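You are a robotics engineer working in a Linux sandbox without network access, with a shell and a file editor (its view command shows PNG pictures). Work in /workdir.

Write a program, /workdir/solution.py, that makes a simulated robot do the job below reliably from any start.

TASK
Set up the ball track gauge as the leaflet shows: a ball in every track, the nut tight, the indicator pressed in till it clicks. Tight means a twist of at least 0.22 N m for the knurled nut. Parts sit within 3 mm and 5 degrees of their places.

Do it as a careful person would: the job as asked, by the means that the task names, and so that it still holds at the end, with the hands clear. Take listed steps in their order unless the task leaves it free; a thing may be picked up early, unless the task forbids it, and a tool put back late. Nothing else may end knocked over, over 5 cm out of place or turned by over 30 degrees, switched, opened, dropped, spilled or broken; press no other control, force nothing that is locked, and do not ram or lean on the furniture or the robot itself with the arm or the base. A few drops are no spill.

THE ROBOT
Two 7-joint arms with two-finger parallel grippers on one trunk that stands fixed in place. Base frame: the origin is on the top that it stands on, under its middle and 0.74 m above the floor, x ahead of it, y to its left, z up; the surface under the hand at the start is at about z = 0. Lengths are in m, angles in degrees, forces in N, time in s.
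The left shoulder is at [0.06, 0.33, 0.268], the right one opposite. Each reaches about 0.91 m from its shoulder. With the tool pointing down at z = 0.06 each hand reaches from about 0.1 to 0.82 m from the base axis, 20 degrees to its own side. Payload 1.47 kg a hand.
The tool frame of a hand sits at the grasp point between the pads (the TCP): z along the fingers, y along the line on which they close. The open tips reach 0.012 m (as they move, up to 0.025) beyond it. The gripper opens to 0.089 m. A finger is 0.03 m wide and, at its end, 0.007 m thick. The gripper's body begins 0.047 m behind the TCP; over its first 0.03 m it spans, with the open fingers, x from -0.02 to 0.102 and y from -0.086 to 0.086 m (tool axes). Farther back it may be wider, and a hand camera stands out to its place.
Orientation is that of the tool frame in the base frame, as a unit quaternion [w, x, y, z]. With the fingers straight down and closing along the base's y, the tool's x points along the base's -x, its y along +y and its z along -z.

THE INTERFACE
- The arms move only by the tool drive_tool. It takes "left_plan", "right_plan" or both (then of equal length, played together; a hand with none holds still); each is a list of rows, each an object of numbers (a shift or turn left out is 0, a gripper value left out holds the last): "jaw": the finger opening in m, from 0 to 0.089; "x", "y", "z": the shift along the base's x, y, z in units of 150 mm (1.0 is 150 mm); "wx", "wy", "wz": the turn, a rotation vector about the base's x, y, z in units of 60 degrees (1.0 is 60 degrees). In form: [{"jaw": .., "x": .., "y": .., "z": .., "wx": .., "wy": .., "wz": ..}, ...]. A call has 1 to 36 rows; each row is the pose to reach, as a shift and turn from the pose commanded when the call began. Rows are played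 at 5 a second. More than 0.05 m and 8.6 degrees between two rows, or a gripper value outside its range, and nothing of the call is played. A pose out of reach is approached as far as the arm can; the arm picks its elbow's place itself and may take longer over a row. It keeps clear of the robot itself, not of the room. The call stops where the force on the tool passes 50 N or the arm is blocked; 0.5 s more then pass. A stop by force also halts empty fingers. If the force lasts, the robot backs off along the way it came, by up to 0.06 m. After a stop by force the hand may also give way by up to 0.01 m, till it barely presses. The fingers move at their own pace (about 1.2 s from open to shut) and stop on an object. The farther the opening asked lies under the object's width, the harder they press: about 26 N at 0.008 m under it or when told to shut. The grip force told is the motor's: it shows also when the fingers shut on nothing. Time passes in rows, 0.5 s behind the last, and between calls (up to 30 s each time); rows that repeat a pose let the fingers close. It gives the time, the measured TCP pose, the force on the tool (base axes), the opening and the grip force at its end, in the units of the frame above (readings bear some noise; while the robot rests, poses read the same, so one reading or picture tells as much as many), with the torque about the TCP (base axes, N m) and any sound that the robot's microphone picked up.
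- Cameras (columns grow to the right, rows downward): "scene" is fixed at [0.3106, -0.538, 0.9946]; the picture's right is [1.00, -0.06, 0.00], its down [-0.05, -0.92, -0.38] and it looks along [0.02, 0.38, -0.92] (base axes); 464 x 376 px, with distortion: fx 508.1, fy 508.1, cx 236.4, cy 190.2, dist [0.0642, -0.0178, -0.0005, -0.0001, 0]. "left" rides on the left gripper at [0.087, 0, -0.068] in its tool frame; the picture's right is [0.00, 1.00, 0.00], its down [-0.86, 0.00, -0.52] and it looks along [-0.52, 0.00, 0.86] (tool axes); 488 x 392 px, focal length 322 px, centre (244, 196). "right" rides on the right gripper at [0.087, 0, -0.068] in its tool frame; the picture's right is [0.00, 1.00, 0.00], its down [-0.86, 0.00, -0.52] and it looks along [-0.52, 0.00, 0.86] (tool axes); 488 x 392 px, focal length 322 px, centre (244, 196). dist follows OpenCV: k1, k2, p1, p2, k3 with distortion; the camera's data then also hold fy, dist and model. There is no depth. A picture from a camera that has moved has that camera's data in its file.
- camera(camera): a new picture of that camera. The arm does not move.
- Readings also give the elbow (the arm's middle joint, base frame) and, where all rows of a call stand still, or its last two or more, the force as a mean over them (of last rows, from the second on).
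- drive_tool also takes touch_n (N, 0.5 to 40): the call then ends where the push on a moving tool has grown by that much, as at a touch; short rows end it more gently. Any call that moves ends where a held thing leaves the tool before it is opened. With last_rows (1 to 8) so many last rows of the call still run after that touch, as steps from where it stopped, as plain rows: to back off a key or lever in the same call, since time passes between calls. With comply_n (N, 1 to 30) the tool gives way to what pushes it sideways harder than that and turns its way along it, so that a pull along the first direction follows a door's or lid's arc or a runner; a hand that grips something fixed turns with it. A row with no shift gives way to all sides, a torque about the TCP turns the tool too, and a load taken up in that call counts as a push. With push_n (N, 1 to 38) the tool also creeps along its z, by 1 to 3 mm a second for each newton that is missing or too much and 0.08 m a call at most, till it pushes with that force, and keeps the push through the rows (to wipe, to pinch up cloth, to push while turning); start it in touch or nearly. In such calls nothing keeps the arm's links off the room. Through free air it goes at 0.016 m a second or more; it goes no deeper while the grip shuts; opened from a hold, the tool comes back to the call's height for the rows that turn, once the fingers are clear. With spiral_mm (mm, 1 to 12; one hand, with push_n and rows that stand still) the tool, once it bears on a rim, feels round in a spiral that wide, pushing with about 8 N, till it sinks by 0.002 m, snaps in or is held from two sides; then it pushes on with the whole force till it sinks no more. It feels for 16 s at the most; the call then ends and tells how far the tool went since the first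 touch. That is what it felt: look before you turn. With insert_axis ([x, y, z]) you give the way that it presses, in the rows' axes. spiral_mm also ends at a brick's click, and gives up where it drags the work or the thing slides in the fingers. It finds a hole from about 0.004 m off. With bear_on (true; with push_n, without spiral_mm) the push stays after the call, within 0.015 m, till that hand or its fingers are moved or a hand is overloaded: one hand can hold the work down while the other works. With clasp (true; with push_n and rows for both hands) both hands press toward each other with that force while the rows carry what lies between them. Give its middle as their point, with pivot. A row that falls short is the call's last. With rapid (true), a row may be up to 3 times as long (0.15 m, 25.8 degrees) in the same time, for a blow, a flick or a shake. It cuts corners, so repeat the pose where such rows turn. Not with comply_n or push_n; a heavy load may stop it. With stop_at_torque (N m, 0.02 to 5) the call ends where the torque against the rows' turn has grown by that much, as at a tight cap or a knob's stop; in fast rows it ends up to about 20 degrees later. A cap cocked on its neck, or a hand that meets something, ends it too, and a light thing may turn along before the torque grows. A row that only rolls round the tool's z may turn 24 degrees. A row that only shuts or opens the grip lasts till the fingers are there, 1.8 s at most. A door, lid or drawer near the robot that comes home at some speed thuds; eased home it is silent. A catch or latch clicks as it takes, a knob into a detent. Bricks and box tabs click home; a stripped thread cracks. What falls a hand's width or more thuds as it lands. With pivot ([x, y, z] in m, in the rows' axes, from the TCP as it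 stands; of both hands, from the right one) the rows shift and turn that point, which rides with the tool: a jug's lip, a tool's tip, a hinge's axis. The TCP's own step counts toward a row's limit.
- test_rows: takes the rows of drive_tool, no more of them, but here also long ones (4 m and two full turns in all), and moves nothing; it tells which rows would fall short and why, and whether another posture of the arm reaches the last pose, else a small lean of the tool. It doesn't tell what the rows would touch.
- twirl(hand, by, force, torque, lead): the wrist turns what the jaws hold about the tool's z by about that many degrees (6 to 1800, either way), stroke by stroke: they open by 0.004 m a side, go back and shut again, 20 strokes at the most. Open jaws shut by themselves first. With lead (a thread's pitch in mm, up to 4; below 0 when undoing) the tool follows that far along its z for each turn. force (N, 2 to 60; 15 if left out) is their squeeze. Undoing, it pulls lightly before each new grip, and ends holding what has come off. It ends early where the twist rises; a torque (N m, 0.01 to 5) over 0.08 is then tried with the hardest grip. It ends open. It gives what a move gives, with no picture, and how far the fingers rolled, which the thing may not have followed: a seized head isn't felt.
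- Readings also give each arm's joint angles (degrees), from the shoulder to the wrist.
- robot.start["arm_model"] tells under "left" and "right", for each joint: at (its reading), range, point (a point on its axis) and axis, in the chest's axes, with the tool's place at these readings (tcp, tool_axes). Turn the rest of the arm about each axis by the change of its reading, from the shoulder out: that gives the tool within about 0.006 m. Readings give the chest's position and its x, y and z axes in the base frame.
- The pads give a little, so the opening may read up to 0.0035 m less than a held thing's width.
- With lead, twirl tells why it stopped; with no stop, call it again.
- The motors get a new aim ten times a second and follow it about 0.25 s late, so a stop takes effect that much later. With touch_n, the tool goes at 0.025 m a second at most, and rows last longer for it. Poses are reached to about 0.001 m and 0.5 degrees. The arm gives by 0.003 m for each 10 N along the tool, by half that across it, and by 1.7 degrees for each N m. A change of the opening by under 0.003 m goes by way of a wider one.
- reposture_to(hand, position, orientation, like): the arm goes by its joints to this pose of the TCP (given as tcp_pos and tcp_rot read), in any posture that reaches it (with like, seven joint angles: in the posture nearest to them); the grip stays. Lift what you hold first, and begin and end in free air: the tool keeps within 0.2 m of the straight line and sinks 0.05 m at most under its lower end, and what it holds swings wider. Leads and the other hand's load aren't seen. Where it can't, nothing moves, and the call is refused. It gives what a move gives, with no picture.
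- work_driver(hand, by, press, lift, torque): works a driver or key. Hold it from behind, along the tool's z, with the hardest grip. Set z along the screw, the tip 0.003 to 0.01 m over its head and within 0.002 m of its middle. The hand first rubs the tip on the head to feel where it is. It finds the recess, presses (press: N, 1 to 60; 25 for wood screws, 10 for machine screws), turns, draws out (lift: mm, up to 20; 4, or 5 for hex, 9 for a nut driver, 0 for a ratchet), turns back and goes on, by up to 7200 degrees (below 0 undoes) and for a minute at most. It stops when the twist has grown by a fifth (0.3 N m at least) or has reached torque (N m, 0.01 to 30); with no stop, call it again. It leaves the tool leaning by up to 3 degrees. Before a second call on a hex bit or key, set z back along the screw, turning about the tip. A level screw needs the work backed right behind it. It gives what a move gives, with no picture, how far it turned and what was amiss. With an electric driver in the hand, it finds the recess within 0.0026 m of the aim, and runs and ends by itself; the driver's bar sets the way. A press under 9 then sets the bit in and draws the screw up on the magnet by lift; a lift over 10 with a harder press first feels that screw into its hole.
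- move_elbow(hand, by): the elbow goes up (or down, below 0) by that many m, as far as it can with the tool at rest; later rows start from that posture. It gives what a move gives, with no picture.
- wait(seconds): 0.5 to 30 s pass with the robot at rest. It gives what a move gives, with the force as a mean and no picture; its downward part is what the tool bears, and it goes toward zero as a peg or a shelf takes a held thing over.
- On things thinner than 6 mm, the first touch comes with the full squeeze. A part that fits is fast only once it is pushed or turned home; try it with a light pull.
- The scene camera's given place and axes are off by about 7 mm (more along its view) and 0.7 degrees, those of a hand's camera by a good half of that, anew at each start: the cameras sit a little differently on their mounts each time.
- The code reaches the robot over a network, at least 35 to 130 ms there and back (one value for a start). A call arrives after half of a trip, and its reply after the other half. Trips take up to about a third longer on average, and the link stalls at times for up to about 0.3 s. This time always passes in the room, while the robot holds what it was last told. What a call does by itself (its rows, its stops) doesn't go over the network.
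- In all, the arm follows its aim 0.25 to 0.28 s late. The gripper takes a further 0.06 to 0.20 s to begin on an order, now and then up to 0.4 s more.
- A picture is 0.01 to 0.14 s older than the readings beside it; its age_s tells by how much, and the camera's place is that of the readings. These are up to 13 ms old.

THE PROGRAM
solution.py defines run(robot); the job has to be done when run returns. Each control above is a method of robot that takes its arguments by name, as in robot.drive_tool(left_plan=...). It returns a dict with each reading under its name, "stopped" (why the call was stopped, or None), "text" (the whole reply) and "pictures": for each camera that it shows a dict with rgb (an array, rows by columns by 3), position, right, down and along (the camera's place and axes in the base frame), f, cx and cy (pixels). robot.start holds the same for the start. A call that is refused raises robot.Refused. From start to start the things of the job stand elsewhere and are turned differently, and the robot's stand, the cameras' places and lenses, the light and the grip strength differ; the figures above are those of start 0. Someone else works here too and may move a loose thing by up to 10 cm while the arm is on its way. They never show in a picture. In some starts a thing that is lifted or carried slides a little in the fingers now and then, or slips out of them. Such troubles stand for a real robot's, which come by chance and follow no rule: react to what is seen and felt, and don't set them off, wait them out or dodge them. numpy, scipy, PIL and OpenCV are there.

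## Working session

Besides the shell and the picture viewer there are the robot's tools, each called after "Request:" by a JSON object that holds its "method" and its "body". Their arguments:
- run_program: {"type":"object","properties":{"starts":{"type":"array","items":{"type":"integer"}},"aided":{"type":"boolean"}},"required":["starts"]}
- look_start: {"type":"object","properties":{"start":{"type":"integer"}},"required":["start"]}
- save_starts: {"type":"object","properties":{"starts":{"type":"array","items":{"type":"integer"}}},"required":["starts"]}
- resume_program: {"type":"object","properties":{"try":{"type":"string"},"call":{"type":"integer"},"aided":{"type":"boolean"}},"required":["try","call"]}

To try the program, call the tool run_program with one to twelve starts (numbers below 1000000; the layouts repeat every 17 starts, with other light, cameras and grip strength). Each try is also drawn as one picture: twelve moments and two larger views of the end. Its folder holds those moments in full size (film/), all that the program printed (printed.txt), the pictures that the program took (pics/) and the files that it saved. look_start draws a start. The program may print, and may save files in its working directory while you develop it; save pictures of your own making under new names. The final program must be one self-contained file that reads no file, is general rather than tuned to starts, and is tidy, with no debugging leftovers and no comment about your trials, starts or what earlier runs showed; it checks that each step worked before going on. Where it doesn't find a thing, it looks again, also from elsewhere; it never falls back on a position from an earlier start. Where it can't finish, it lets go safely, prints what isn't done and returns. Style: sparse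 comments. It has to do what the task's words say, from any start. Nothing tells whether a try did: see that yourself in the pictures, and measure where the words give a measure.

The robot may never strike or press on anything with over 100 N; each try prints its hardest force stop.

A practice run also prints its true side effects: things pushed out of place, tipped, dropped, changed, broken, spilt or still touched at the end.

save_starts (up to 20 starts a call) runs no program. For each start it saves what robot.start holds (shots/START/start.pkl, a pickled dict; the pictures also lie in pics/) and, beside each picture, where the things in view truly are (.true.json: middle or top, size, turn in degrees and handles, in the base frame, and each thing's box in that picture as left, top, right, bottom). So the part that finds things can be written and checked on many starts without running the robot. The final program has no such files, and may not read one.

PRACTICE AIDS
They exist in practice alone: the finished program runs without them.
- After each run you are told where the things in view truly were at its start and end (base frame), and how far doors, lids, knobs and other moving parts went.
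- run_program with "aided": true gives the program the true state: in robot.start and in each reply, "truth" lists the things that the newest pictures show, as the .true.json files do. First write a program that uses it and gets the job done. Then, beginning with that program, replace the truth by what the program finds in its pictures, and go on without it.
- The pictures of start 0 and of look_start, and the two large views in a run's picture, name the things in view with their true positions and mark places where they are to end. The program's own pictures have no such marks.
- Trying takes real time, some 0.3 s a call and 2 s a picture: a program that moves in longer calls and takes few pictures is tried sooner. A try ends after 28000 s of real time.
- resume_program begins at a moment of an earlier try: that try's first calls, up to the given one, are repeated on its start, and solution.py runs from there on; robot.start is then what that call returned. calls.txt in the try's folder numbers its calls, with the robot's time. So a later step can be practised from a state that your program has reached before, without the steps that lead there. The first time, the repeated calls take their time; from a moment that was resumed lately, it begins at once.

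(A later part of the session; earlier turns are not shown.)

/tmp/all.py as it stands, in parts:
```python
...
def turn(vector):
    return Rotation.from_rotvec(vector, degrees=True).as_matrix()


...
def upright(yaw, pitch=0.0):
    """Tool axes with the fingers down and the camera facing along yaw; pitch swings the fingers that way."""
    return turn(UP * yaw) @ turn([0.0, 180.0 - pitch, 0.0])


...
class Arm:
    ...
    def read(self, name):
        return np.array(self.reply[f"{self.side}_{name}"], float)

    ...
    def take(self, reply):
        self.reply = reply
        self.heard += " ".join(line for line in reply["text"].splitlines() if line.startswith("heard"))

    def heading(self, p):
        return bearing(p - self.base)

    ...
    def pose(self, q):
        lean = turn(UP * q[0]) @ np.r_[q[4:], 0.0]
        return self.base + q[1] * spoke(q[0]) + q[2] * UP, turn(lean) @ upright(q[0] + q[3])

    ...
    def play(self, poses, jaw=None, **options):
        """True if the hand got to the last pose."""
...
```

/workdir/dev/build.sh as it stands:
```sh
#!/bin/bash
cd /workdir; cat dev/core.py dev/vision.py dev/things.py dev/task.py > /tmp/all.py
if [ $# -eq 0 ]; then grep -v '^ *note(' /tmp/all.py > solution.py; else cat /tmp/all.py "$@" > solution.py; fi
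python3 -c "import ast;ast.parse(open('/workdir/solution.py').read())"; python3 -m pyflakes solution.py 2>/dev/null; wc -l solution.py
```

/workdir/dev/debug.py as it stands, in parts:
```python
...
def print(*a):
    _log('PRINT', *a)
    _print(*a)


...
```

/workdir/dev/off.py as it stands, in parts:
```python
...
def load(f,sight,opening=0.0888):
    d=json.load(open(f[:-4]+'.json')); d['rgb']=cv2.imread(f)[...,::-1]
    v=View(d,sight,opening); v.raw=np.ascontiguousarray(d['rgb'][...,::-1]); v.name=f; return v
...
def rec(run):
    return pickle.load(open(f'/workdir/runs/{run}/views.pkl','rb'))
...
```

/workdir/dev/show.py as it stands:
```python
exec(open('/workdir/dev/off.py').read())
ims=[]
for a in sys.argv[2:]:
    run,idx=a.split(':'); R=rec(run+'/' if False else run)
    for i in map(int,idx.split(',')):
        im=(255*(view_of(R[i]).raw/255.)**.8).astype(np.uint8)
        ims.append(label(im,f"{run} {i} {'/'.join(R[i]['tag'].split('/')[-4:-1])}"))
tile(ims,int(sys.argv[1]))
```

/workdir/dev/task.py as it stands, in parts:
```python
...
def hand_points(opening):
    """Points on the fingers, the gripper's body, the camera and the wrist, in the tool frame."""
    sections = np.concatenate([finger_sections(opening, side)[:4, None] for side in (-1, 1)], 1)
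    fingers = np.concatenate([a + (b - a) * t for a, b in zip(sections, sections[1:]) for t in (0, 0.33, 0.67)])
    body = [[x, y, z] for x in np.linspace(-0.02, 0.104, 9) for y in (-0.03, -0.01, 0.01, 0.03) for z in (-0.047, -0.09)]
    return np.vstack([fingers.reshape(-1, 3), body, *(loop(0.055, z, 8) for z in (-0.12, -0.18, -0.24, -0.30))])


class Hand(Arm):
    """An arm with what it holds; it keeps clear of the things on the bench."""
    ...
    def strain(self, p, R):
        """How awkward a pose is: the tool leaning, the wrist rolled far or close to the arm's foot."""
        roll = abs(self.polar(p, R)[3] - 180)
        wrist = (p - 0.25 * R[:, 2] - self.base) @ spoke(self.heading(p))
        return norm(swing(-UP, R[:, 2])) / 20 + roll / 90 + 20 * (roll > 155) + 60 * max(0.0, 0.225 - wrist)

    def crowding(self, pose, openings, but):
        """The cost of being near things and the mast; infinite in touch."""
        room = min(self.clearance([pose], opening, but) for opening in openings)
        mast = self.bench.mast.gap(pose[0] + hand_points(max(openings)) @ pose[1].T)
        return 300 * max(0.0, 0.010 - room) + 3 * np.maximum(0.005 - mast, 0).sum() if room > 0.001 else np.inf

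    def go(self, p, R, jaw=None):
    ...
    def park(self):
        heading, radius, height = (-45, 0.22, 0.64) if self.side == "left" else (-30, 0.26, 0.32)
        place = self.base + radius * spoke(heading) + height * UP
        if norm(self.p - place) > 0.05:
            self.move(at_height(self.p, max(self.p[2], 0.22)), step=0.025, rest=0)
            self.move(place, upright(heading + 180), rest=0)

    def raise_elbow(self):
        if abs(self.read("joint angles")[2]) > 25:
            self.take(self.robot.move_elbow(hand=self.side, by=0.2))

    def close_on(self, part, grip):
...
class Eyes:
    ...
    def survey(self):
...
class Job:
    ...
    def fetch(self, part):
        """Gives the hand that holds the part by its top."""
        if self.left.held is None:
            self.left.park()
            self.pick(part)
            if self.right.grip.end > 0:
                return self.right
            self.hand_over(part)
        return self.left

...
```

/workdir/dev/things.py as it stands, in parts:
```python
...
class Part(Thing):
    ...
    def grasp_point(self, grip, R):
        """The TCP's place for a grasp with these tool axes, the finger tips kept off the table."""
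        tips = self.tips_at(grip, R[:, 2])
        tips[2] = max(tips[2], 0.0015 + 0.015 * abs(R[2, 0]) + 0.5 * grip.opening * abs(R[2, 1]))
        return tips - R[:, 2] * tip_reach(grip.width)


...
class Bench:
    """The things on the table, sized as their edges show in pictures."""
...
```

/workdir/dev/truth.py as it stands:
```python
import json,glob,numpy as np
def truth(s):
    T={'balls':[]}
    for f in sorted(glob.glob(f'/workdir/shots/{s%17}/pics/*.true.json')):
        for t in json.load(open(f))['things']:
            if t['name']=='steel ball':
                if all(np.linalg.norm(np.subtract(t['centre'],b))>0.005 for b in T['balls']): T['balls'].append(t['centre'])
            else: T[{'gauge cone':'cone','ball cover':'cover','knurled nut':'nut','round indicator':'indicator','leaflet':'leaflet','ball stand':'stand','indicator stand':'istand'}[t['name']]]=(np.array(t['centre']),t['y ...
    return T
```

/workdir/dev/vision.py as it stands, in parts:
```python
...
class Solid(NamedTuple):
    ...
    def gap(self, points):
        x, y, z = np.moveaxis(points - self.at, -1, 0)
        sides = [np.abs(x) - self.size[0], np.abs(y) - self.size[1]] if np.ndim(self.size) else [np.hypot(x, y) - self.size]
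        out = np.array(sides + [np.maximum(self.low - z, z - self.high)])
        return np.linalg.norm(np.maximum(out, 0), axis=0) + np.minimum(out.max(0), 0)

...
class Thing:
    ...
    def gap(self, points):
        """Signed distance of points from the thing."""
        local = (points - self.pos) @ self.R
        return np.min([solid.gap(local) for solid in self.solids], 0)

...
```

Request:
{"method": "run_program", "body": {"starts": [34,35,36,37,44,39], "aided": true}}

```text
start 34: the program ran to its end; ended at 319 s after 195 calls; force stops 0; side effects: none; picture: runs/022_start34/film.png
truly, at the start (base frame, m): gauge cone middle [0.213, -0.023, 0.023], turned -111.0 degrees; steel ball middle [0.373, -0.365, 0.025], turned -115.0 degrees; steel ball middle [0.411, -0.383, 0.025], turned -115.0 degrees; steel ball middle [0.449, -0.401, 0.025], turned -115.0 degrees; steel ball middle [0.39, -0.327, 0.025], turned -115.0 degrees; steel ball middle [0.428, -0.345, 0.025], turned -115.0 degrees; steel ball middle [0.466, -0.362, 0.025], turned -115.0 degrees; ball cover middle [0.221, 0.121, 0.011], turned -133.0 degrees; round indicator middle [0.452, -0.18, 0.031], turned -50.0 degrees; ball stand middle [0.419, -0.364, 0.01], turned -25.0 degrees; leaflet middle [0.534, 0.002, 0.133], turned -50.0 degrees; indicator stand middle [0.452, -0.18, 0.013], turned -50.0 degrees
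truly, at the end (base frame, m): gauge cone middle [0.323, -0.154, 0.041], turned -145.0 degrees; steel ball middle [0.34, -0.176, 0.04], turned 172.0 degrees; steel ball middle [0.295, -0.157, 0.04], turned -100.0 degrees; steel ball middle [0.334, -0.127, 0.04], turned -36.0 degrees; steel ball middle [0.319, -0.181, 0.04], turned -26.0 degrees; steel ball middle [0.301, -0.136, 0.04], turned -150.0 degrees; steel ball middle [0.349, -0.143, 0.04], turned -80.0 degrees; ball cover middle [0.323, -0.154, 0.058], turned -171.0 degrees; knurled nut middle [0.077, -0.04, 0.008], turned -146.0 degrees; round indicator middle [0.452, -0.18, 0.031], turned -50.0 degrees; ball stand middle [0.419, -0.364, 0.01], turned -25.0 degrees
the nut is not where it was; trying again
the nut is not where it was; trying again
the nut is not where it was; trying again
the nut is not where it was; trying again
the nut is not where it was; trying again
the nut is not where it was; trying again
Stopped because it kept going wrong. Not done: the nut, the indicator.
cpu 54 clock 318.9 calls 195 views 59

start 35: the program ran to its end; ended at 496 s after 230 calls; force stops 0; side effects: none; picture: runs/022_start35/film.png
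truly, at the start (base frame, m): gauge cone middle [0.116, -0.079, 0.023], turned -133.0 degrees; steel ball middle [0.316, -0.343, 0.025], turned -152.0 degrees; steel ball middle [0.336, -0.38, 0.025], turned -152.0 degrees; steel ball middle [0.356, -0.417, 0.025], turned -152.0 degrees; steel ball middle [0.353, -0.323, 0.025], turned -152.0 degrees; steel ball middle [0.373, -0.36, 0.025], turned -152.0 degrees; steel ball middle [0.393, -0.397, 0.025], turned -152.0 degrees; ball cover middle [0.126, 0.086, 0.011], turned -142.0 degrees; round indicator middle [0.487, -0.278, 0.031], turned -52.0 degrees; leaflet middle [0.551, 0.015, 0.133], turned -38.0 degrees; ball stand middle [0.355, -0.37, 0.01], turned -62.0 degrees; indicator stand middle [0.487, -0.278, 0.013], turned -52.0 degrees
truly, at the end (base frame, m): gauge cone middle [0.323, -0.154, 0.041], turned 179.0 degrees; steel ball middle [0.34, -0.176, 0.04], turned 174.0 degrees; steel ball middle [0.295, -0.157, 0.04], turned -111.0 degrees; steel ball middle [0.319, -0.181, 0.04], turned -78.0 degrees; steel ball middle [0.301, -0.136, 0.04], turned 145.0 degrees; ball cover middle [0.324, -0.154, 0.058], turned 176.0 degrees; knurled nut middle [0.323, -0.153, 0.077], turned -71.0 degrees; round indicator middle [0.323, -0.153, 0.093], turned -25.0 degrees; ball stand middle [0.355, -0.37, 0.01], turned -62.0 degrees; indicator stand middle [0.487, -0.278, 0.013], turned -52.0 degrees
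the cone slipped out of the fingers; trying again
The gauge is set up.
cpu 50 clock 496.5 calls 230 views 61

start 36: the program ran to its end; ended at 55 s after 24 calls; force stops 0; side effects: none; picture: runs/022_start36/film.png
truly, at the start (base frame, m): gauge cone middle [0.162, -0.099, 0.023], turned 163.0 degrees; steel ball middle [0.19, -0.361, 0.025], turned -151.0 degrees; steel ball middle [0.21, -0.397, 0.025], turned -151.0 degrees; steel ball middle [0.231, -0.434, 0.025], turned -151.0 degrees; steel ball middle [0.226, -0.34, 0.025], turned -151.0 degrees; steel ball middle [0.247, -0.377, 0.025], turned -151.0 degrees; steel ball middle [0.268, -0.413, 0.025], turned -151.0 degrees; ball cover middle [0.261, 0.023, 0.011], turned 170.0 degrees; round indicator middle [0.356, -0.386, 0.031], turned -69.0 degrees; leaflet middle [0.542, -0.097, 0.133], turned -96.0 degrees; indicator stand middle [0.356, -0.386, 0.013], turned -69.0 degrees; ball stand middle [0.229, -0.387, 0.01], turned -61.0 degrees
truly, at the end (base frame, m): gauge cone middle [0.162, -0.099, 0.023], turned 163.0 degrees; steel ball middle [0.19, -0.361, 0.025], turned -151.0 degrees; steel ball middle [0.21, -0.397, 0.025], turned -151.0 degrees; steel ball middle [0.231, -0.434, 0.025], turned -151.0 degrees; steel ball middle [0.226, -0.34, 0.025], turned -151.0 degrees; steel ball middle [0.247, -0.377, 0.025], turned -151.0 degrees; steel ball middle [0.268, -0.413, 0.025], turned -151.0 degrees; ball cover middle [0.261, 0.023, 0.011], turned 170.0 degrees; knurled nut middle [0.09, -0.04, 0.008], turned 153.0 degrees; round indicator middle [0.356, -0.386, 0.031], turned -69.0 degrees; indicator stand middle [0.356, -0.386, 0.013], turned -69.0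 degrees; ball stand middle [0.229, -0.387, 0.01], turned -61.0 degrees; leaflet middle [0.542, -0.097, 0.133], turned -96.0 degrees
Stopped because the cone is nowhere to be seen. Not done: finding the parts, the cone, the balls, the cover, the nut, the indicator.
cpu 37 clock 54.6 calls 24 views 10

start 37: the program ran to its end; ended at 469 s after 205 calls; force stops 0; side effects: none; picture: runs/022_start37/film.png
truly, at the start (base frame, m): gauge cone middle [0.174, -0.175, 0.023], turned -151.0 degrees; steel ball middle [0.294, -0.396, 0.025], turned -96.0 degrees; steel ball middle [0.336, -0.4, 0.025], turned -96.0 degrees; steel ball middle [0.378, -0.404, 0.025], turned -96.0 degrees; steel ball middle [0.299, -0.354, 0.025], turned -96.0 degrees; steel ball middle [0.34, -0.358, 0.025], turned -96.0 degrees; steel ball middle [0.382, -0.362, 0.025], turned -96.0 degrees; ball cover middle [0.173, 0.087, 0.011], turned -137.0 degrees; round indicator middle [0.423, -0.249, 0.031], turned -57.0 degrees; leaflet middle [0.55, 0.023, 0.133], turned -49.0 degrees; indicator stand middle [0.423, -0.249, 0.013], turned -57.0 degrees; ball stand middle [0.338, -0.379, 0.01], turned -6.0 degrees
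truly, at the end (base frame, m): gauge cone middle [0.324, -0.154, 0.041], turned 180.0 degrees; steel ball middle [0.34, -0.176, 0.04], turned -144.0 degrees; steel ball middle [0.295, -0.157, 0.04], turned -49.0 degrees; steel ball middle [0.319, -0.181, 0.04], turned -21.0 degrees; steel ball middle [0.301, -0.136, 0.04], turned -135.0 degrees; steel ball middle [0.349, -0.143, 0.04], turned -100.0 degrees; ball cover middle [0.324, -0.155, 0.058], turned 180.0 degrees; knurled nut middle [0.323, -0.153, 0.077], turned -40.0 degrees; round indicator middle [0.323, -0.153, 0.093], turned -35.0 degrees; ball stand middle [0.338, -0.379, 0.01], turned -6.0 degrees; indicator stand middle [0.423, -0.249, 0.013], turned -57.0 degrees
The gauge is set up.
cpu 49 clock 468.8 calls 205 views 57

start 44: the program ran to its end; ended at 322 s after 209 calls; force stops 0; side effects: none; picture: runs/022_start44/film.png
truly, at the start (base frame, m): gauge cone middle [0.157, -0.188, 0.023], turned -125.0 degrees; steel ball middle [0.304, -0.338, 0.025], turned -139.0 degrees; steel ball middle [0.332, -0.37, 0.025], turned -139.0 degrees; steel ball middle [0.359, -0.401, 0.025], turned -139.0 degrees; steel ball middle [0.336, -0.31, 0.025], turned -139.0 degrees; steel ball middle [0.363, -0.342, 0.025], turned -139.0 degrees; steel ball middle [0.391, -0.374, 0.025], turned -139.0 degrees; ball cover middle [0.29, 0.014, 0.011], turned -106.0 degrees; knurled nut middle [0.087, -0.044, 0.008], turned -105.0 degrees; round indicator middle [0.507, -0.195, 0.031], turned -75.0 degrees; ball stand middle [0.348, -0.356, 0.01], turned -49.0 degrees; leaflet middle [0.558, 0.0, 0.133], turned -50.0 degrees; indicator stand middle [0.507, -0.195, 0.013], turned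 -75.0 degrees
truly, at the end (base frame, m): gauge cone middle [0.323, -0.153, 0.041], turned -146.0 degrees; steel ball middle [0.34, -0.176, 0.04], turned 177.0 degrees; steel ball middle [0.295, -0.157, 0.04], turned -111.0 degrees; steel ball middle [0.334, -0.127, 0.04], turned -40.0 degrees; steel ball middle [0.319, -0.181, 0.04], turned -77.0 degrees; steel ball middle [0.301, -0.136, 0.04], turned -157.0 degrees; steel ball middle [0.349, -0.143, 0.04], turned -116.0 degrees; ball cover middle [0.323, -0.153, 0.058], turned -128.0 degrees; knurled nut middle [0.087, -0.044, 0.008], turned -105.0 degrees; round indicator middle [0.507, -0.195, 0.031], turned -75.0 degrees; ball stand middle [0.348, -0.356, 0.01], turned -49.0 degrees
the nut is not where it was; trying again
the nut is not where it was; trying again
the nut is not where it was; trying again
the nut is not where it was; trying again
the nut is not where it was; trying again
the nut is not where it was; trying again
Stopped because it kept going wrong. Not done: the nut, the indicator.
cpu 52 clock 322.0 calls 209 views 59

start 39: the program ran to its end; ended at 485 s after 207 calls; force stops 0; side effects: none; picture: runs/022_start39/film.png
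truly, at the start (base frame, m): gauge cone middle [0.165, -0.081, 0.023], turned -148.0 degrees; steel ball middle [0.166, -0.406, 0.025], turned -147.0 degrees; steel ball middle [0.189, -0.442, 0.025], turned -147.0 degrees; steel ball middle [0.212, -0.477, 0.025], turned -147.0 degrees; steel ball middle [0.201, -0.383, 0.025], turned -147.0 degrees; steel ball middle [0.224, -0.419, 0.025], turned -147.0 degrees; steel ball middle [0.247, -0.454, 0.025], turned -147.0 degrees; ball cover middle [0.361, 0.096, 0.011], turned -167.0 degrees; knurled nut middle [0.123, 0.091, 0.008], turned -149.0 degrees; round indicator middle [0.315, -0.291, 0.031], turned -100.0 degrees; leaflet middle [0.544, -0.08, 0.133], turned -86.0 degrees; indicator stand middle [0.315, -0.291, 0.013], turned -100.0 degrees; ball stand middle [0.206, -0.43, 0.01], turned -57.0 degrees
truly, at the end (base frame, m): gauge cone middle [0.27, -0.187, 0.041], turned 177.0 degrees; steel ball middle [0.266, -0.215, 0.04], turned -42.0 degrees; steel ball middle [0.248, -0.17, 0.04], turned 179.0 degrees; steel ball middle [0.296, -0.176, 0.04], turned -84.0 degrees; steel ball middle [0.248, -0.204, 0.04], turned -104.0 degrees; steel ball middle [0.296, -0.198, 0.04], turned -140.0 degrees; ball cover middle [0.27, -0.186, 0.058], turned 177.0 degrees; knurled nut middle [0.27, -0.187, 0.077], turned -109.0 degrees; round indicator middle [0.27, -0.187, 0.093], turned -75.0 degrees; ball stand middle [0.206, -0.43, 0.01], turned -57.0 degrees; indicator stand middle [0.315, -0.29, 0.013], turned -100.0 degrees
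The gauge is set up.
cpu 47 clock 484.9 calls 207 views 57
```

```bash
cd /workdir && grep -n -A8 "grasp nut" runs/022_start34/log.txt | cut -c1-200 | head -12; grep -B12 -m1 "grasp nut" runs/022_start34/log.txt | cut -c1-170; echo; cut -c1-150 runs/022_start36/log.txt; python3 dev/show.py 3 022_start34:47,48 022_start36:1,2,6,9
```

```text
86: 274.8 c153 v46 grasp nut 1 [ 86.4    0.29   0.   210.    -0.     0.  ] [ 13.3 -30.9  20.5 156.2  14.1  48.8 -11. ]
87- 280.0 c155 v47 confirm nut [ 64.3 -54.6   0. ] 0.00 0.00
88- 282.4 c157 v48 spot nut [ 83.1 -35.7   0. ] err[ 6.1  4.3 -0.2] 0.68
89- 282.4 c157 v48 confirm nut [ 78.4 -40.    0. ] err[ 1.4  0.  -0.2] 0.73 0.90
90- 282.4 c157 v48 PRINT the nut is not where it was; trying again
91- 283.8 c158 v48    move_elbow by=0.2  out of reach, approached as far as the arm can: row 1 right [ 82.4  15.6 253.8] F [0.4, -0.4, -0.8] w 0.085
92- 283.8 c159 v48    test_rows   would fall short: row 6, 7 (row 6: the arm would meet the robot's body; short by 0.013 m and 0.0 degrees; no 
93- 283.8 c160 v48    test_rows   would fall short: row 7, 8 (row 7: the arm would meet the robot's body; short by 0.006 m and 0.0 degrees; no 
94: 283.8 c161 v48 grasp nut 1 [ 86.38   0.29   0.   210.    -0.     0.  ] [ 66.5 -35.2  17.  145.6  12.5  58.8 -10.6]
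95- 286.7 c163 v49 confirm nut [ 64.4 -54.    0. ] 0.00 0.00
96- 289.1 c165 v50 spot nut [ 83.6 -36.7   0. ] err[ 6.6  3.3 -0.2] 0.68
97- 289.1 c165 v50 confirm nut [ 78.5 -40.1   0. ] err[ 1.5 -0.1 -0.2] 0.72 0.90
 242.7 c133 v41 grasp cover 1 [ 70.16   0.48   0.   180.    -0.     0.  ] [ 17.6 -35.1  16.4 164.4  19.5  39.3 -27.1]
 246.3 c135 v42 confirm cover [222.4 120.6   0. ] err[ 1.4 -0.4 -0.7] 0.62 0.68
 250.3 c137 v43 confirm cover [222.2 120.5   0. ] err[ 1.2 -0.5 -0.7] 0.71 0.80
 250.3 c137 v43 miss [-0.52  0.27  0.26]
 252.9 c140 v44 hold cover [222.8 120.5   0.7] err[ 0.9 -0.4  0. ] 0.76 [ 0.22  0.   -0.64] [ 0.   -0.75 -0.  ]
 258.7 c144 v45 hold cover [ 326.8 -152.7  105.5] err[2.3 1.  1.8] 0.65 [ 2.24  0.05 -2.05] [-0.    3.29  0.  ]
 258.7 c144 v45 slide [ 2.02  0.05 -1.41] [-0.    4.04  0.  ]
 270.8 c146 v45    drive_tool push_n=10,spiral_mm=3 went: [-0.0008, -0.001, -0.0008] | stopped in row 2 (): it sank and bears again, or is held from two sides;  right [ 3
 270.8 c146 v45 inserted cover [ 323.3 -154.1   46.8] err[ -0.8  -0.2 -56.9] [-0.73 -0.35 -0.7 ] 
 274.8 c150 v46 on post cover [ 324.3 -154.2   48. ] err[ 1.3 -0.2  0.3] 0.80 [ 0.2  -0.48  0.47]
 274.8 c151 v46    test_rows   would fall short: row 15, 16 (row 15: the arm would meet the robot's body; short by 0.006 m and 0.0 degrees; 
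 274.8 c152 v46    test_rows   would fall short: row 17, 18 (row 17: the arm would meet the robot's body; short by 0.005 m and 0.0 degrees; 
 274.8 c153 v46 grasp nut 1 [ 86.4    0.29   0.   210.    -0.     0.  ] [ 13.3 -30.9  20.5 156.2  14.1  48.8 -11. ]

   9.5 c3 v-1    drive_tool   out of reach, approached as far as the arm can: row 16 (row 16: the arm would meet the robot's body; short by 0.003 m an
  10.3 c5 v0    drive_tool   out of reach, approached as far as the arm can: row 1 (row 1: the arm would meet the robot's body; short by 0.007 m and 6
  11.2 c7 v1    drive_tool   out of reach, approached as far as the arm can: row 1 (row 1: the arm would meet the robot's body; short by 0.012 m and 5
  11.2 c8 v2 spot leaflet [  80.8 -472.9  132.5] 0.73
  11.2 c8 v2 confirm leaflet [  81.9 -481.   132.5] 0.38 0.87
  11.2 c8 v2 spot gauge [ 268.1 -206.8    0. ] 0.77
  11.2 c8 v2 confirm gauge [ 265.7 -198.5    0. ] 0.52 0.43
  31.0 c9 v2    drive_tool   out of reach, approached as far as the arm can: row 1 (row 1: the arm would meet the robot's body; short by 0.013 m and 6
  31.8 c11 v3    drive_tool   out of reach, approached as far as the arm can: row 1 (row 1: the arm would meet the robot's body; short by 0.015 m and 
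  32.7 c13 v4    drive_tool   out of reach, approached as far as the arm can: row 1 (row 1: the arm would meet the robot's body; short by 0.009 m and 
  32.7 c14 v5 gauge gauge [ 259.5 -148.7    0. ] 0.52 [-17.    18.61 -49.24  -2.01   0.15   0.71]
  32.7 c14 v5 spot ball stand [-140.5 -604.3    0. ] err[-369.5 -217.3   -0.8] 0.00
  37.1 c15 v5    drive_tool   out of reach, approached as far as the arm can: row 1 (row 1: the arm would meet the robot's body; short by 0.019 m and 
  37.1 c16 v6 spot ball stand [ 203.3 -369.1    0. ] err[-25.7  17.9  -0.8] 0.47
  37.1 c16 v6 confirm ball stand [ 214.4 -361.7    0. ] err[-14.6  25.3  -0.9] 0.14 0.62
  42.4 c17 v6    drive_tool   out of reach, approached as far as the arm can: row 1 (row 1: the arm would meet the robot's body; short by 0.011 m and 
  42.4 c18 v7 spot ball stand [ 203.3 -369.1    0. ] err[-25.7  17.9  -0.8] 0.63
  42.4 c18 v7 confirm ball stand [ 214.4 -361.6    0. ] err[-14.6  25.4  -0.9] 0.19 0.63
  42.4 c18 v7 spot cone [ 656.4 -113.9    0. ] err[494.4 -14.9  -1.3] 0.20
  50.4 c19 v7    drive_tool   out of reach, approached as far as the arm can: row 1 (row 1: the arm would meet the robot's body; short by 0.012 m and 
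  50.4 c20 v8 spot cone [ 656.4 -113.9    0. ] err[494.4 -14.9  -1.3] 0.20
  52.0 c21 v8    drive_tool   out of reach, approached as far as the arm can: row 1 (row 1: the arm would meet the robot's body; short by 0.015 m and 
  52.0 c22 v9 spot cone [ 656.4 -113.9    0. ] err[494.4 -14.9  -1.3] 0.20
  52.0 c22 v9 PRINT Stopped because the cone is nowhere to be seen. Not done: finding the parts, the cone, the balls, the cover, the nut, the indicato
  54.6 c24 v9    drive_tool   out of reach, approached as far as the arm can: row 1 (row 1: the arm would meet the robot's body; short by 0.009 m and 
```

View /workdir/view/a.png

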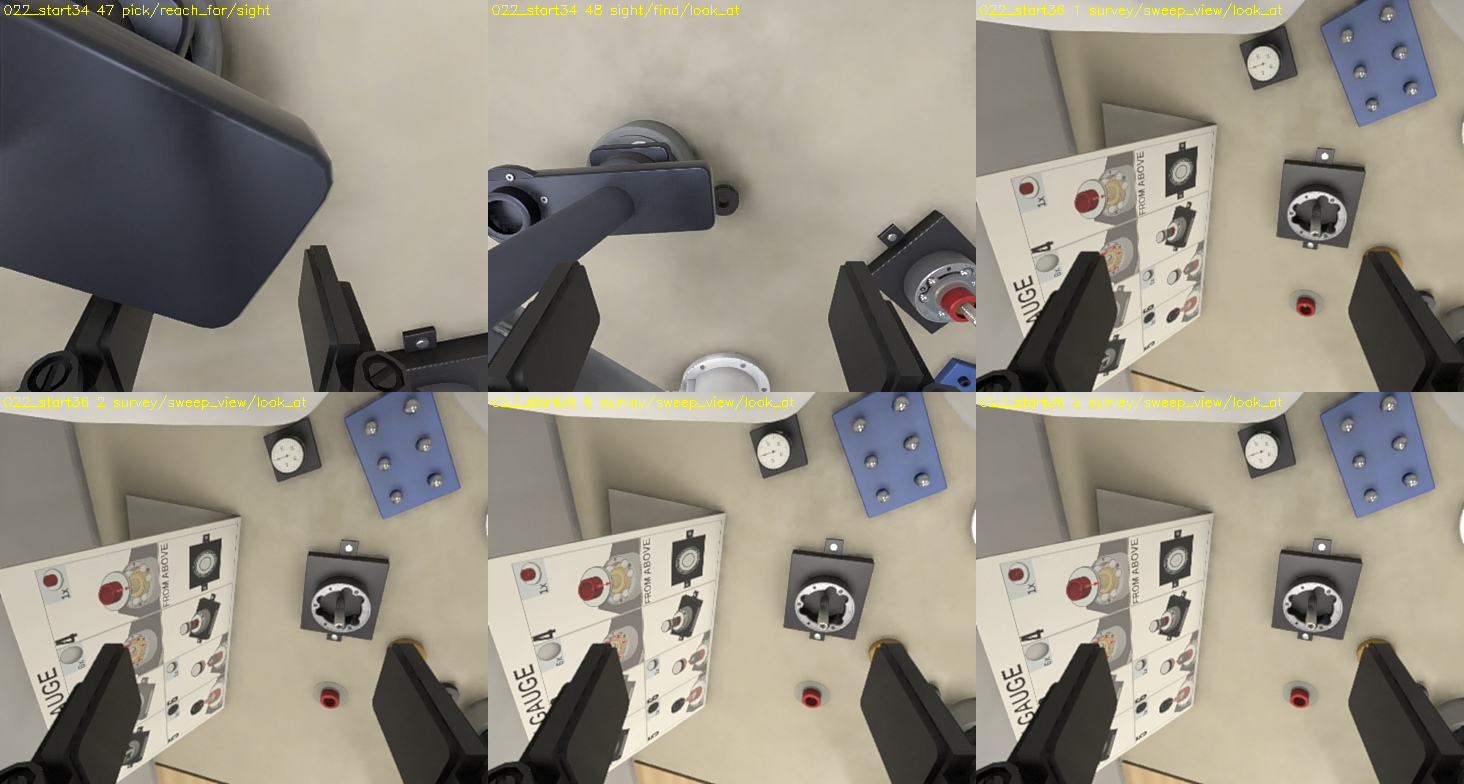

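```bash
cd /workdir && python3 - <<'E'
import pickle, numpy as np
np.set_printoptions(precision=3,suppress=True,linewidth=200)
for j in pickle.load(open('runs/022_start36/joints.pkl','rb'))[:5]: print(j)
for s in range(17):
    st=pickle.load(open(f'shots/{s}/start.pkl','rb'))
    print(s,'L',st['left_tcp_pos'],np.round(st['left_joint angles']),'R',st['right_tcp_pos'],np.round(st['right_joint angles']), st['chest position'][2])
E
cat runs/022_start36/calls.txt | head -5 | cut -c1-300; ls runs/022_start36/film | head -20
```

```text
(1, 'drive_tool', [0.3221, -0.3323, 0.3772], [68.9, -58.4, -33.4, 124.2, -29.4, 107.1, -139.6], [35.4, 12.3, 7.6, 89.3, -1.6, 78.5, -136.9])
(2, 'drive_tool', [0.322, -0.3324, 0.3771], [68.8, -58.5, -33.4, 124.2, -29.4, 107.1, -139.6], [22.1, -9.8, 14.7, 45.6, 4.4, 143.8, -4.8])
(3, 'drive_tool', [0.3066, -0.3525, 0.3771], [137.8, -96.9, -8.4, 126.2, -50.1, 156.9, -175.3], [22.1, -9.8, 14.7, 45.5, 4.3, 143.9, -4.8])
(5, 'drive_tool', [0.3065, -0.3524, 0.3772], [137.8, -96.9, -8.4, 126.2, -50.1, 156.9, -175.3], [22.1, -9.8, 14.7, 45.6, 4.4, 143.9, -4.8])
(7, 'drive_tool', [0.3065, -0.3525, 0.3771], [137.8, -96.9, -8.4, 126.2, -50.1, 156.9, -175.3], [22.1, -9.8, 14.7, 45.6, 4.4, 143.9, -4.8])
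0 L [0.4623, -0.0209, 0.3329] [  34.   11.    8.   86.   -2.   83. -138.] R [0.3604, -0.537, 0.3271] [-54. -23.  16. 122.   6.  80. 139.] 0.268
1 L [0.4618, -0.0306, 0.3411] [  38.   13.    5.   83.   -1.   85. -137.] R [0.4166, -0.487, 0.3144] [-71. -24.  39. 120.  15.  79. 143.] 0.268
2 L [0.391, -0.0202, 0.3746] [  40.    2.    6.   91.   -0.   87. -133.] R [0.0656, -0.6235, 0.3836] [-81. -34.  -5. 122.  -3.  92.  95.] 0.268
3 L [0.3186, -0.0326, 0.3771] [  50.   -6.    4.   99.    0.   87. -126.] R [0.4312, -0.4544, 0.339] [-56. -20.  31. 116.  10.  82. 152.] 0.268
4 L [0.4628, -0.0108, 0.3034] [  28.   10.   13.   93.   -2.   78. -138.] R [0.399, -0.5011, 0.343] [-68. -24.  33. 117.  13.  83. 141.] 0.268
5 L [0.3882, -0.0504, 0.3037] [  44.    4.    6.   99.   -0.   76. -130.] R [0.0658, -0.6235, 0.355] [-83. -36.  -4. 128.  -2.  88.  94.] 0.268
6 L [0.4623, -0.0181, 0.3244] [  33.   11.    8.   88.   -2.   81. -138.] R [0.0663, -0.6238, 0.3204] [-85. -36.  -3. 134.  -2.  83.  93.] 0.2679
7 L [0.3896, -0.0403, 0.2926] [  45.    3.    3.  102.   -0.   74. -132.] R [0.3464, -0.4789, 0.3806] [-57. -32.  20. 119.  10.  91. 141.] 0.2681
8 L [0.3188, -0.033, 0.384] [  49.   -5.    6.   97.    0.   88. -126.] R [0.0659, -0.6236, 0.383] [-81. -34.  -5. 122.  -3.  92.  95.] 0.268
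9 L [0.3191, -0.0266, 0.373] [  48.   -7.    6.  100.    1.   86. -127.] R [0.0659, -0.6239, 0.3557] [-81. -36.  -5. 128.  -3.  88.  95.] 0.268
10 L [0.3191, -0.0265, 0.3658] [  40.   -7.   12.  102.    2.   85. -127.] R [0.4188, -0.4852, 0.3016] [-60. -20.  31. 122.  11.  76. 147.] 0.2679
11 L [0.4626, -0.0088, 0.331] [  30.   10.   11.   88.   -2.   82. -139.] R [0.3993, -0.501, 0.3077] [-62. -23.  29. 123.  11.  77. 143.] 0.2681
12 L [0.3177, -0.0419, 0.3841] [  49.   -4.    6.   96.    0.   88. -125.] R [0.3813, -0.5149, 0.3637] [-62. -23.  25. 115.  10.  86. 140.] 0.268
13 L [0.3916, -0.0084, 0.3752] [  42.   -0.    4.   93.    0.   87. -134.] R [0.0659, -0.6236, 0.3609] [-83. -35.  -4. 126.  -2.  89.  94.] 0.2681
14 L [0.4624, -0.0211, 0.317] [  34.   11.    8.   89.   -2.   80. -138.] R [0.0659, -0.6238, 0.315] [-84. -37.  -3. 135.  -2.  82.  93.] 0.2681
15 L [0.3855, -0.0689, 0.3214] [  39.    7.   12.   93.   -2.   80. -128.] R [0.0657, -0.6236, 0.2991] [-85. -37.  -3. 138.  -2.  79.  93.] 0.2681
16 L [0.3883, -0.0501, 0.3135] [  43.    4.    7.   98.   -0.   78. -130.] R [0.448, -0.4653, 0.2832] [-69. -19.  44. 121.  13.  73. 149.] 0.2682
1 1.3 s drive_tool
2 5.7 s drive_tool
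3 9.5 s drive_tool
4 9.5 s camera
5 10.3 s drive_tool
00_0s.png
01_6s.png
02_6s.png
03_11s.png
04_31s.png
05_31s.png
06_37s.png
07_37s.png
08_42s.png
09_50s.png
10_50s.png
11_55s.png
```

View /workdir/runs/022_start36/film.png

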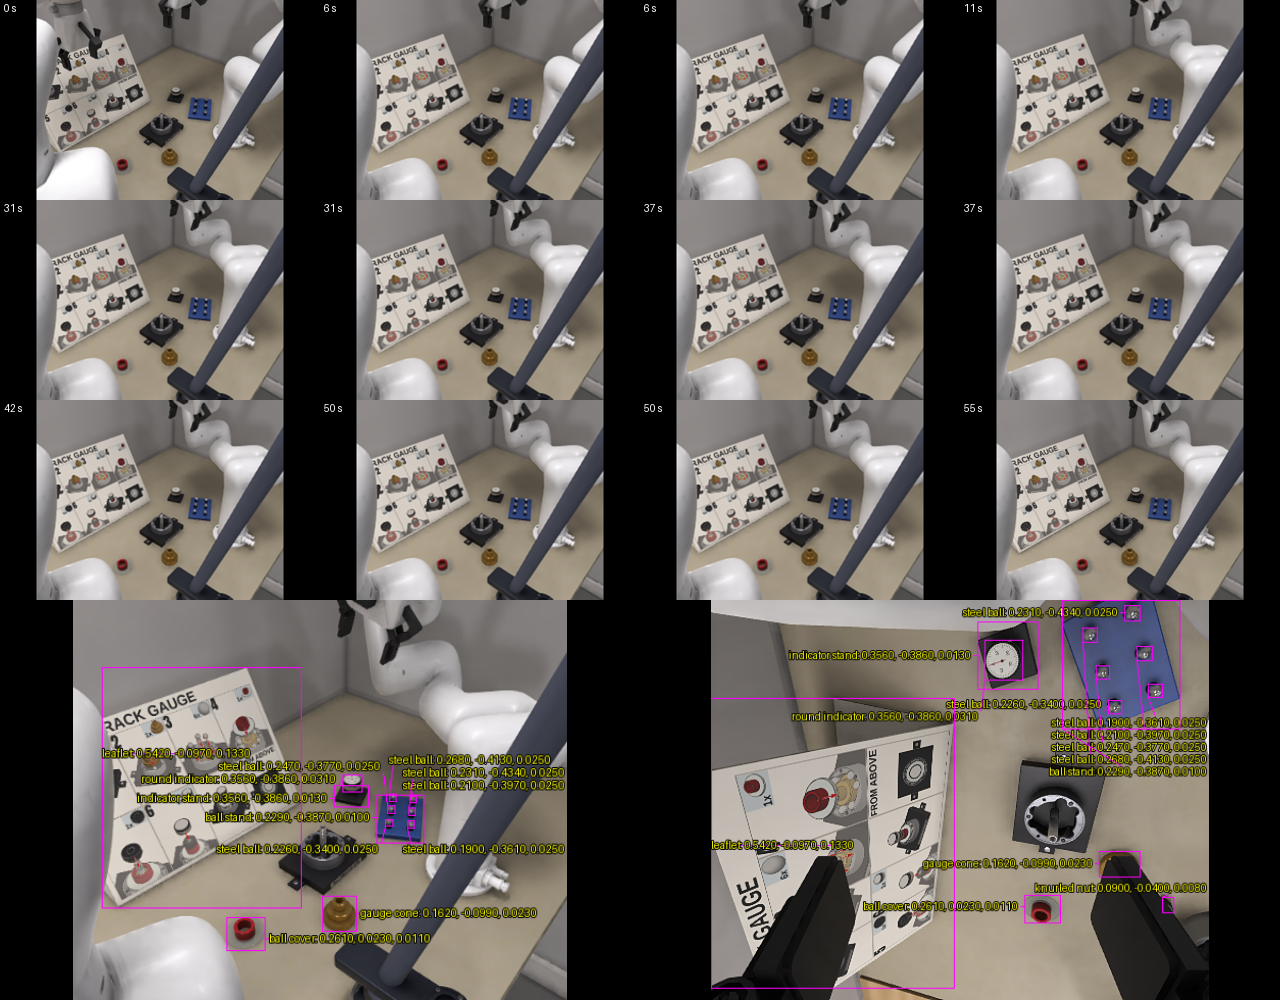

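Request:
{"method": "save_starts", "body": {"starts": [100,101,102,103,104,105,106,107,108,109,110,111,112,113,114,115,116,117,118,119]}}

```text
shots/100: start.pkl, pics/000_scene.true.json, pics/000_right.true.json, pics/000_left.true.json
shots/101: start.pkl, pics/000_scene.true.json, pics/000_right.true.json, pics/000_left.true.json
shots/102: start.pkl, pics/000_scene.true.json, pics/000_right.true.json, pics/000_left.true.json
shots/103: start.pkl, pics/000_scene.true.json, pics/000_right.true.json, pics/000_left.true.json
shots/104: start.pkl, pics/000_scene.true.json, pics/000_right.true.json, pics/000_left.true.json
shots/105: start.pkl, pics/000_scene.true.json, pics/000_right.true.json, pics/000_left.true.json
shots/106: start.pkl, pics/000_scene.true.json, pics/000_right.true.json, pics/000_left.true.json
shots/107: start.pkl, pics/000_scene.true.json, pics/000_right.true.json, pics/000_left.true.json
shots/108: start.pkl, pics/000_scene.true.json, pics/000_right.true.json, pics/000_left.true.json
shots/109: start.pkl, pics/000_scene.true.json, pics/000_right.true.json, pics/000_left.true.json
shots/110: start.pkl, pics/000_scene.true.json, pics/000_right.true.json, pics/000_left.true.json
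shots/111: start.pkl, pics/000_scene.true.json, pics/000_right.true.json, pics/000_left.true.json
shots/112: start.pkl, pics/000_scene.true.json, pics/000_right.true.json, pics/000_left.true.json
shots/113: start.pkl, pics/000_scene.true.json, pics/000_right.true.json, pics/000_left.true.json
shots/114: start.pkl, pics/000_scene.true.json, pics/000_right.true.json, pics/000_left.true.json
shots/115: start.pkl, pics/000_scene.true.json, pics/000_right.true.json, pics/000_left.true.json
shots/116: start.pkl, pics/000_scene.true.json, pics/000_right.true.json, pics/000_left.true.json
shots/117: start.pkl, pics/000_scene.true.json, pics/000_right.true.json, pics/000_left.true.json
shots/118: start.pkl, pics/000_scene.true.json, pics/000_right.true.json, pics/000_left.true.json
shots/119: start.pkl, pics/000_scene.true.json, pics/000_right.true.json, pics/000_left.true.json
```

```bash
cd /workdir && python3 - <<'E'
import pickle, numpy as np, glob
np.set_printoptions(precision=2,suppress=True,linewidth=200)
for s in range(100,120):
    st=pickle.load(open(f'shots/{s}/start.pkl','rb'))
    print(s,s%17,'L',np.round(st['left_tcp_pos'],2),np.round(st['left_joint angles']).astype(int),'R',np.round(st['right_tcp_pos'],2),np.round(st['right_joint angles']).astype(int), st['right_tcp_rot'] if abs(st['right_tcp_rot'][2])<.999 else '')
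print(st['arm_model']['left']['axis'][6])
for f in sorted(glob.glob('runs/02[12]*/joints.pkl')):
    j=pickle.load(open(f,'rb'))[0]; print(f[5:16],np.round(j[2],2),np.round(j[3]).astype(int))
E
```

```text
100 15 L [ 0.46 -0.03  0.25] [  32   13   12   96   -3   71 -136] R [ 0.07 -0.62  0.36] [-82 -36  -4 127  -2  89  94] 
101 16 L [ 0.32 -0.03  0.38] [  50   -6    4   98    0   88 -126] R [ 0.38 -0.43  0.29] [-56 -34  30 132  17  78 147] 
102 0 L [ 0.46 -0.01  0.35] [  29   10   13   84   -2   86 -139] R [ 0.35 -0.54  0.34] [-54 -24  14 121   6  83 139] 
103 1 L [ 0.32 -0.05  0.38] [  54   -4    2   96    0   88 -124] R [ 0.37 -0.55  0.37] [-52 -19  13 111   4  87 140] 
104 2 L [ 0.38 -0.08  0.33] [  48    8    4   90    0   82 -128] R [ 0.07 -0.62  0.28] [-85 -37  -3 141  -2  76  93] 
105 3 L [ 0.46 -0.    0.34] [  28    9   13   87   -2   84 -139] R [ 0.36 -0.5   0.27] [-60 -30  26 134  13  74 139] 
106 4 L [ 0.46 -0.02  0.33] [  29   12   14   86   -3   82 -137] R [ 0.37 -0.53  0.35] [-57 -23  19 118   7  84 139] 
107 5 L [ 0.39 -0.06  0.29] [  45    6    5  100    0   75 -130] R [ 0.07 -0.62  0.3 ] [-82 -37  -5 137  -3  80  94] 
108 6 L [ 0.32 -0.05  0.38] [  50   -4    6   96    0   87 -125] R [ 0.07 -0.62  0.36] [-84 -35  -3 127  -2  88  93] 
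109 7 L [ 0.39 -0.03  0.28] [  46    3    2  105    0   72 -132] R [ 0.39 -0.51  0.31] [-62 -23  29 124  11  77 142] 
110 8 L [ 0.46 -0.01  0.29] [  25   10   17   95   -3   76 -138] R [ 0.07 -0.62  0.35] [-83 -36  -4 128  -2  88  94] 
111 9 L [ 0.32 -0.03  0.38] [  48   -5    6   97    0   88 -126] R [ 0.07 -0.62  0.3 ] [-82 -37  -5 137  -3  80  94] 
112 10 L [ 0.32 -0.03  0.38] [  50   -6    4   98    0   88 -126] R [ 0.32 -0.46  0.37] [-52 -39  17 125  10  93 141] 
113 11 L [ 0.39 -0.04  0.28] [  46    3    3  105    0   72 -132] R [ 0.39 -0.48  0.33] [-62 -26  30 121  13  82 144] 
114 12 L [ 0.46 -0.03  0.34] [  38   12    4   83   -1   85 -138] R [ 0.34 -0.41  0.36] [-55 -41  25 127  16  91 145] 
115 13 L [ 0.32 -0.03  0.38] [  49   -6    5   98    0   87 -126] R [ 0.07 -0.62  0.36] [-82 -36  -4 127  -3  88  94] 
116 14 L [ 0.46 -0.02  0.36] [  36   11    6   81   -1   88 -139] R [ 0.07 -0.62  0.3 ] [-82 -37  -5 137  -3  80  94] 
117 15 L [ 0.39 -0.05  0.29] [  44    4    6  102    0   74 -131] R [ 0.07 -0.62  0.32] [-85 -36  -3 134  -2  83  93] 
118 16 L [ 0.39 -0.07  0.36] [  42    8   10   86   -1   86 -128] R [ 0.35 -0.54  0.37] [-54 -24  14 116   6  88 138] 
119 0 L [ 0.46 -0.01  0.31] [  30    9   11   92   -2   79 -139] R [ 0.36 -0.45  0.33] [-52 -33  22 127  12  84 146] 
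[0.0, 0.0, 1.0]
021_start17 [ 0.32 -0.38  0.37] [-52 -46  23 126  16  97 147]
021_start23 [ 0.07 -0.62  0.35] [-82 -36  -4 128  -3  88  94]
021_start24 [ 0.34 -0.46  0.35] [-55 -36  20 126  12  89 142]
021_start25 [ 0.07 -0.62  0.36] [-82 -35  -4 126  -2  90  94]
021_start27 [ 0.4  -0.42  0.33] [-55 -31  31 124  15  83 150]
021_start28 [ 0.35 -0.51  0.31] [-58 -30  21 130  10  79 138]
021_start29 [ 0.35 -0.54  0.37] [-53 -23  13 116   5  87 139]
021_start31 [ 0.07 -0.62  0.3 ] [-84 -37  -4 137  -2  80  94]
021_start32 [ 0.07 -0.62  0.32] [-85 -36  -3 134  -2  82  93]
021_start33 [ 0.41 -0.49  0.32] [-60 -21  29 120  10  79 146]
022_start34 [ 0.44 -0.46  0.28] [-70 -22  44 123  16  74 147]
022_start35 [ 0.39 -0.43  0.37] [-55 -29  28 116  13  90 150]
022_start36 [ 0.32 -0.33  0.38] [  69  -58  -33  124  -29  107 -140]
022_start37 [ 0.35 -0.44  0.37] [-53 -35  22 121  12  92 146]
022_start39 [ 0.07 -0.62  0.34] [-82 -36  -5 131  -3  85  94]
022_start44 [ 0.38 -0.4   0.32] [-54 -37  31 129  18  84 149]
```

```bash
cd /workdir && python3 - <<'E'
import pickle, numpy as np, glob
np.set_printoptions(precision=2,suppress=True,linewidth=200)
for f in sorted(glob.glob('runs/02[12]*/joints.pkl')):
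    J=pickle.load(open(f,'rb')); q=np.array([j[3] for j in J])
    print(f[5:16],q.min(0).round().astype(int),q.max(0).round().astype(int))
J=pickle.load(open('runs/021_start23/joints.pkl','rb'))
last=None
for j in J[:45]:
    if last is None or np.abs(np.subtract(j[3],last)).max()>15: print(j[0],j[1],np.round(j[2],2),np.round(j[3]).astype(int)); last=j[3]
E
```

```text
021_start17 [-52 -76 -22 123 -12  29 -68] [ 73  21  23 164  16  97 147]
021_start23 [-175  -75   -4   93  -63   29 -154] [ 34  84 164 167  48  97 108]
021_start24 [ -55  -76  -49  110  -51   25 -169] [ 93  34  34 176  57 116 162]
021_start25 [-174  -76   -4  111  -79   30 -145] [ 30  98 168 169  53 110 163]
021_start27 [ -55  -76  -22  111  -38   26 -139] [ 81  17  31 174  39  83 150]
021_start28 [ -58  -76  -36  121   -8   22 -169] [ 62  20  47 173  45 105 138]
021_start29 [-53 -76 -15 116 -12  23 -71] [ 64  18  35 175  15  87 139]
021_start31 [ -84  -76  -21  107  -18   27 -144] [ 67  38  72 172  44  99 113]
021_start32 [ -85  -75  -54  115  -45   26 -120] [ 81  32  76 180  34  82 141]
021_start33 [ -60  -76  -59   90  -46   30 -129] [ 80  55  48 176  34 100 154]
022_start34 [-70 -75 -21 123 -23  26 -77] [ 72  25  46 165  27  88 147]
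022_start35 [-55 -76 -10 116 -24  26 -72] [ 61  18  50 177  28  90 160]
022_start36 [  69  -98  -33  124  -50  107 -176] [ 138  -58   -8  127  -29  157 -140]
022_start37 [-53 -76 -11 121 -22  26 -70] [ 80  18  48 177  40  92 160]
022_start39 [-82 -75 -23 115 -19  29 -75] [ 49  28  47 179  39  87 152]
022_start44 [-54 -76 -18 129 -16  26 -71] [ 66  14  46 174  26  87 149]
1 drive_tool [ 0.07 -0.62  0.35] [-82 -36  -4 128  -3  88  94]
3 drive_tool [ 0.29 -0.38  0.38] [-15 -74   1 151   2  73   1]
6 drive_tool [ 0.3  -0.18  0.38] [ 13 -66   9 149  16  67 -15]
8 drive_tool [0.24 0.01 0.38] [ 29 -47  23 139  28  57 -22]
10 drive_tool [ 0.28 -0.18  0.19] [ 15 -55  19 166  21  57 -16]
12 drive_tool [ 0.29 -0.2   0.15] [ -8 -46  37 162  29  61  45]
14 drive_tool [ 0.26 -0.16  0.15] [ 29 -38  12 163   9  55 -76]
17 drive_tool [0.38 0.1  0.09] [ 32  24  23 111 -13  47   9]
25 drive_tool [ 0.31 -0.1   0.14] [  -9   25   21  125   41   92 -152]
29 drive_tool [ 0.34 -0.07  0.3 ] [-14 -45  43 136  37  68 -31]
31 drive_tool [0.28 0.21 0.15] [-67 -42 120  93  38  68 -23]
33 drive_tool [0.31 0.17 0.15] [-60 -48 107  99  48  72  36]
35 drive_tool [0.24 0.2  0.15] [-67 -31 130 100  27  61 -84]
37 move_elbow [0.24 0.2  0.15] [-86 -24 154 101  12  58 -74]
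39 drive_tool [0.22 0.11 0.09] [-66 -16 136 126  16  43 -12]
47 drive_tool [0.21 0.16 0.09] [-66 -26 135 115  25  48  28]
56 drive_tool [ 0.28 -0.14  0.13] [-91  41 132 158 -36  58  28]
59 drive_tool [ 0.31 -0.11  0.3 ] [-92  52 147 143 -33  71  29]
61 drive_tool [ 0.31 -0.11  0.17] [-86  36 131 148 -30  61  25]
63 drive_tool [ 0.31 -0.16  0.17] [-106   36  142  152  -24   60   84]
65 drive_tool [ 0.27 -0.1   0.17] [-73  50 126 151 -41  69 -29]
67 move_elbow [ 0.27 -0.1   0.17] [-117   29  164  153   -9   55  -56]
69 drive_tool [ 0.37 -0.32  0.09] [-144   21  144  160  -19   39   14]
```

```bash
cd /workdir && cat > dev/offt.py <<'E'
exec(open('/workdir/dev/off.py').read())
exec(open('/workdir/dev/task.py').read())
note=lambda *a:None
class Fake:
    def __init__(s,n=0): s.start=pickle.load(open(f'/workdir/shots/{n}/start.pkl','rb'))
    def test_rows(s,**k): return {'text':''}
def bench_of(r,B=None):
    B=B or Bench(); balls=list(B.balls)
    for name,pos,R in r['things']:
        t=balls.pop(0) if name=='ball' else next(t for t in vars(B).values() if isinstance(t,Thing) and t.name==name)
        t.pos,t.R=pos,R
    return B
E
cat > /tmp/t.py <<'E'
exec(open('/workdir/dev/offt.py').read())
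B=bench_of(rec('022_start34')[46]); h=Hand(Fake(),'right',B); part=B.nut; g=part.grips[0]
for lean in (0,14,-14,26,-26):
  out=[]
  for roll in range(45,330,30):
    R=upright(h.heading(part.pos)+roll,lean); p=part.grasp_point(g,R)
    m=B.mast.gap(p+hand_points(g.opening)@R.T)
    out.append(f"{roll}:{h.strain(p,R):.1f}/{np.maximum(0.005-m,0).sum()*3:.1f}/{m.min()*1e3:.0f}")
  print(lean,*out)
E
python3 /tmp/t.py
```

```text
0 45:1.5/0.0/11 75:1.2/0.0/11 105:0.8/0.0/4 135:0.5/0.6/-26 165:0.2/0.8/-27 195:0.2/0.4/-11 225:0.5/0.7/-15 255:0.8/0.9/-15 285:1.2/0.4/-15 315:1.5/0.6/-26
14 45:2.2/0.0/12 75:1.9/0.0/9 105:1.5/0.0/6 135:1.2/0.4/-17 165:0.9/0.9/-27 195:0.9/0.6/-19 225:1.2/1.2/-31 255:1.5/1.8/-35 285:1.9/0.6/-25 315:2.2/0.8/-31
-14 45:2.2/0.0/-2 75:1.9/0.0/3 105:1.5/0.2/-7 135:1.2/0.8/-31 165:0.9/0.7/-26 195:0.9/0.3/-5 225:1.2/0.4/-8 255:1.5/0.3/-8 285:1.9/0.1/-5 315:2.2/0.4/-17
26 45:3.7/0.0/16 75:2.5/0.0/18 105:2.1/0.0/6 135:1.8/0.2/-9 165:1.5/0.9/-27 195:1.5/0.8/-27 225:1.8/1.6/-40 255:2.1/2.2/-43 285:2.5/0.8/-24 315:3.7/0.9/-32
-26 45:2.8/0.2/-13 75:2.5/0.1/-8 105:2.1/0.4/-15 135:2.8/0.9/-32 165:4.3/0.6/-21 195:4.3/0.1/-7 225:2.8/0.1/-6 255:2.1/0.1/-7 285:2.5/0.1/-7 315:2.8/0.3/-9
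```

```bash
cd /workdir && python3 - <<'E'
p='dev/task.py'; s=open(p).read()
s=s.replace('''        mast = self.bench.mast.gap(pose[0] + hand_points(max(openings)) @ pose[1].T)
        return 300 * max(0.0, 0.010 - room) + 3 * np.maximum(0.005 - mast, 0).sum() if room > 0.001 else np.inf
''','''        mast = self.bench.mast.gap(pose[0] + hand_points(max(openings)) @ pose[1].T).min()
        return 300 * max(0.0, 0.010 - room) + 200 * max(0.0, 0.005 - mast) if room > 0.001 else np.inf
''')
s=s.replace('''    def raise_elbow(self):
        if abs(self.read("joint angles")[2]) > 25:
            self.take(self.robot.move_elbow(hand=self.side, by=0.2))
''','''    def unwind(self):
        """Takes the wrist from its starting roll, which may be near either stop, toward the middle of its range."""
        axis, angle = np.array(self.robot.start["arm_model"][self.side]["axis"][6]), self.read("joint angles")[6]
        self.play([(self.p, turn(-axis * angle * t) @ self.R) for t in np.arange(1, 8) * 0.045])
        self.raise_elbow()

    def raise_elbow(self):
        if abs(self.read("joint angles")[2]) > 25:
            self.take(self.robot.move_elbow(hand=self.side, by=0.2))
''')
s=s.replace('''        self.left.park()
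        self.eyes.survey()''','''        self.left.unwind()
        self.left.park()
        self.right.unwind()
        self.eyes.survey()''')
open(p,'w').write(s)
E
dev/build.sh dev/debug.py
```

```text
1136 solution.py
```

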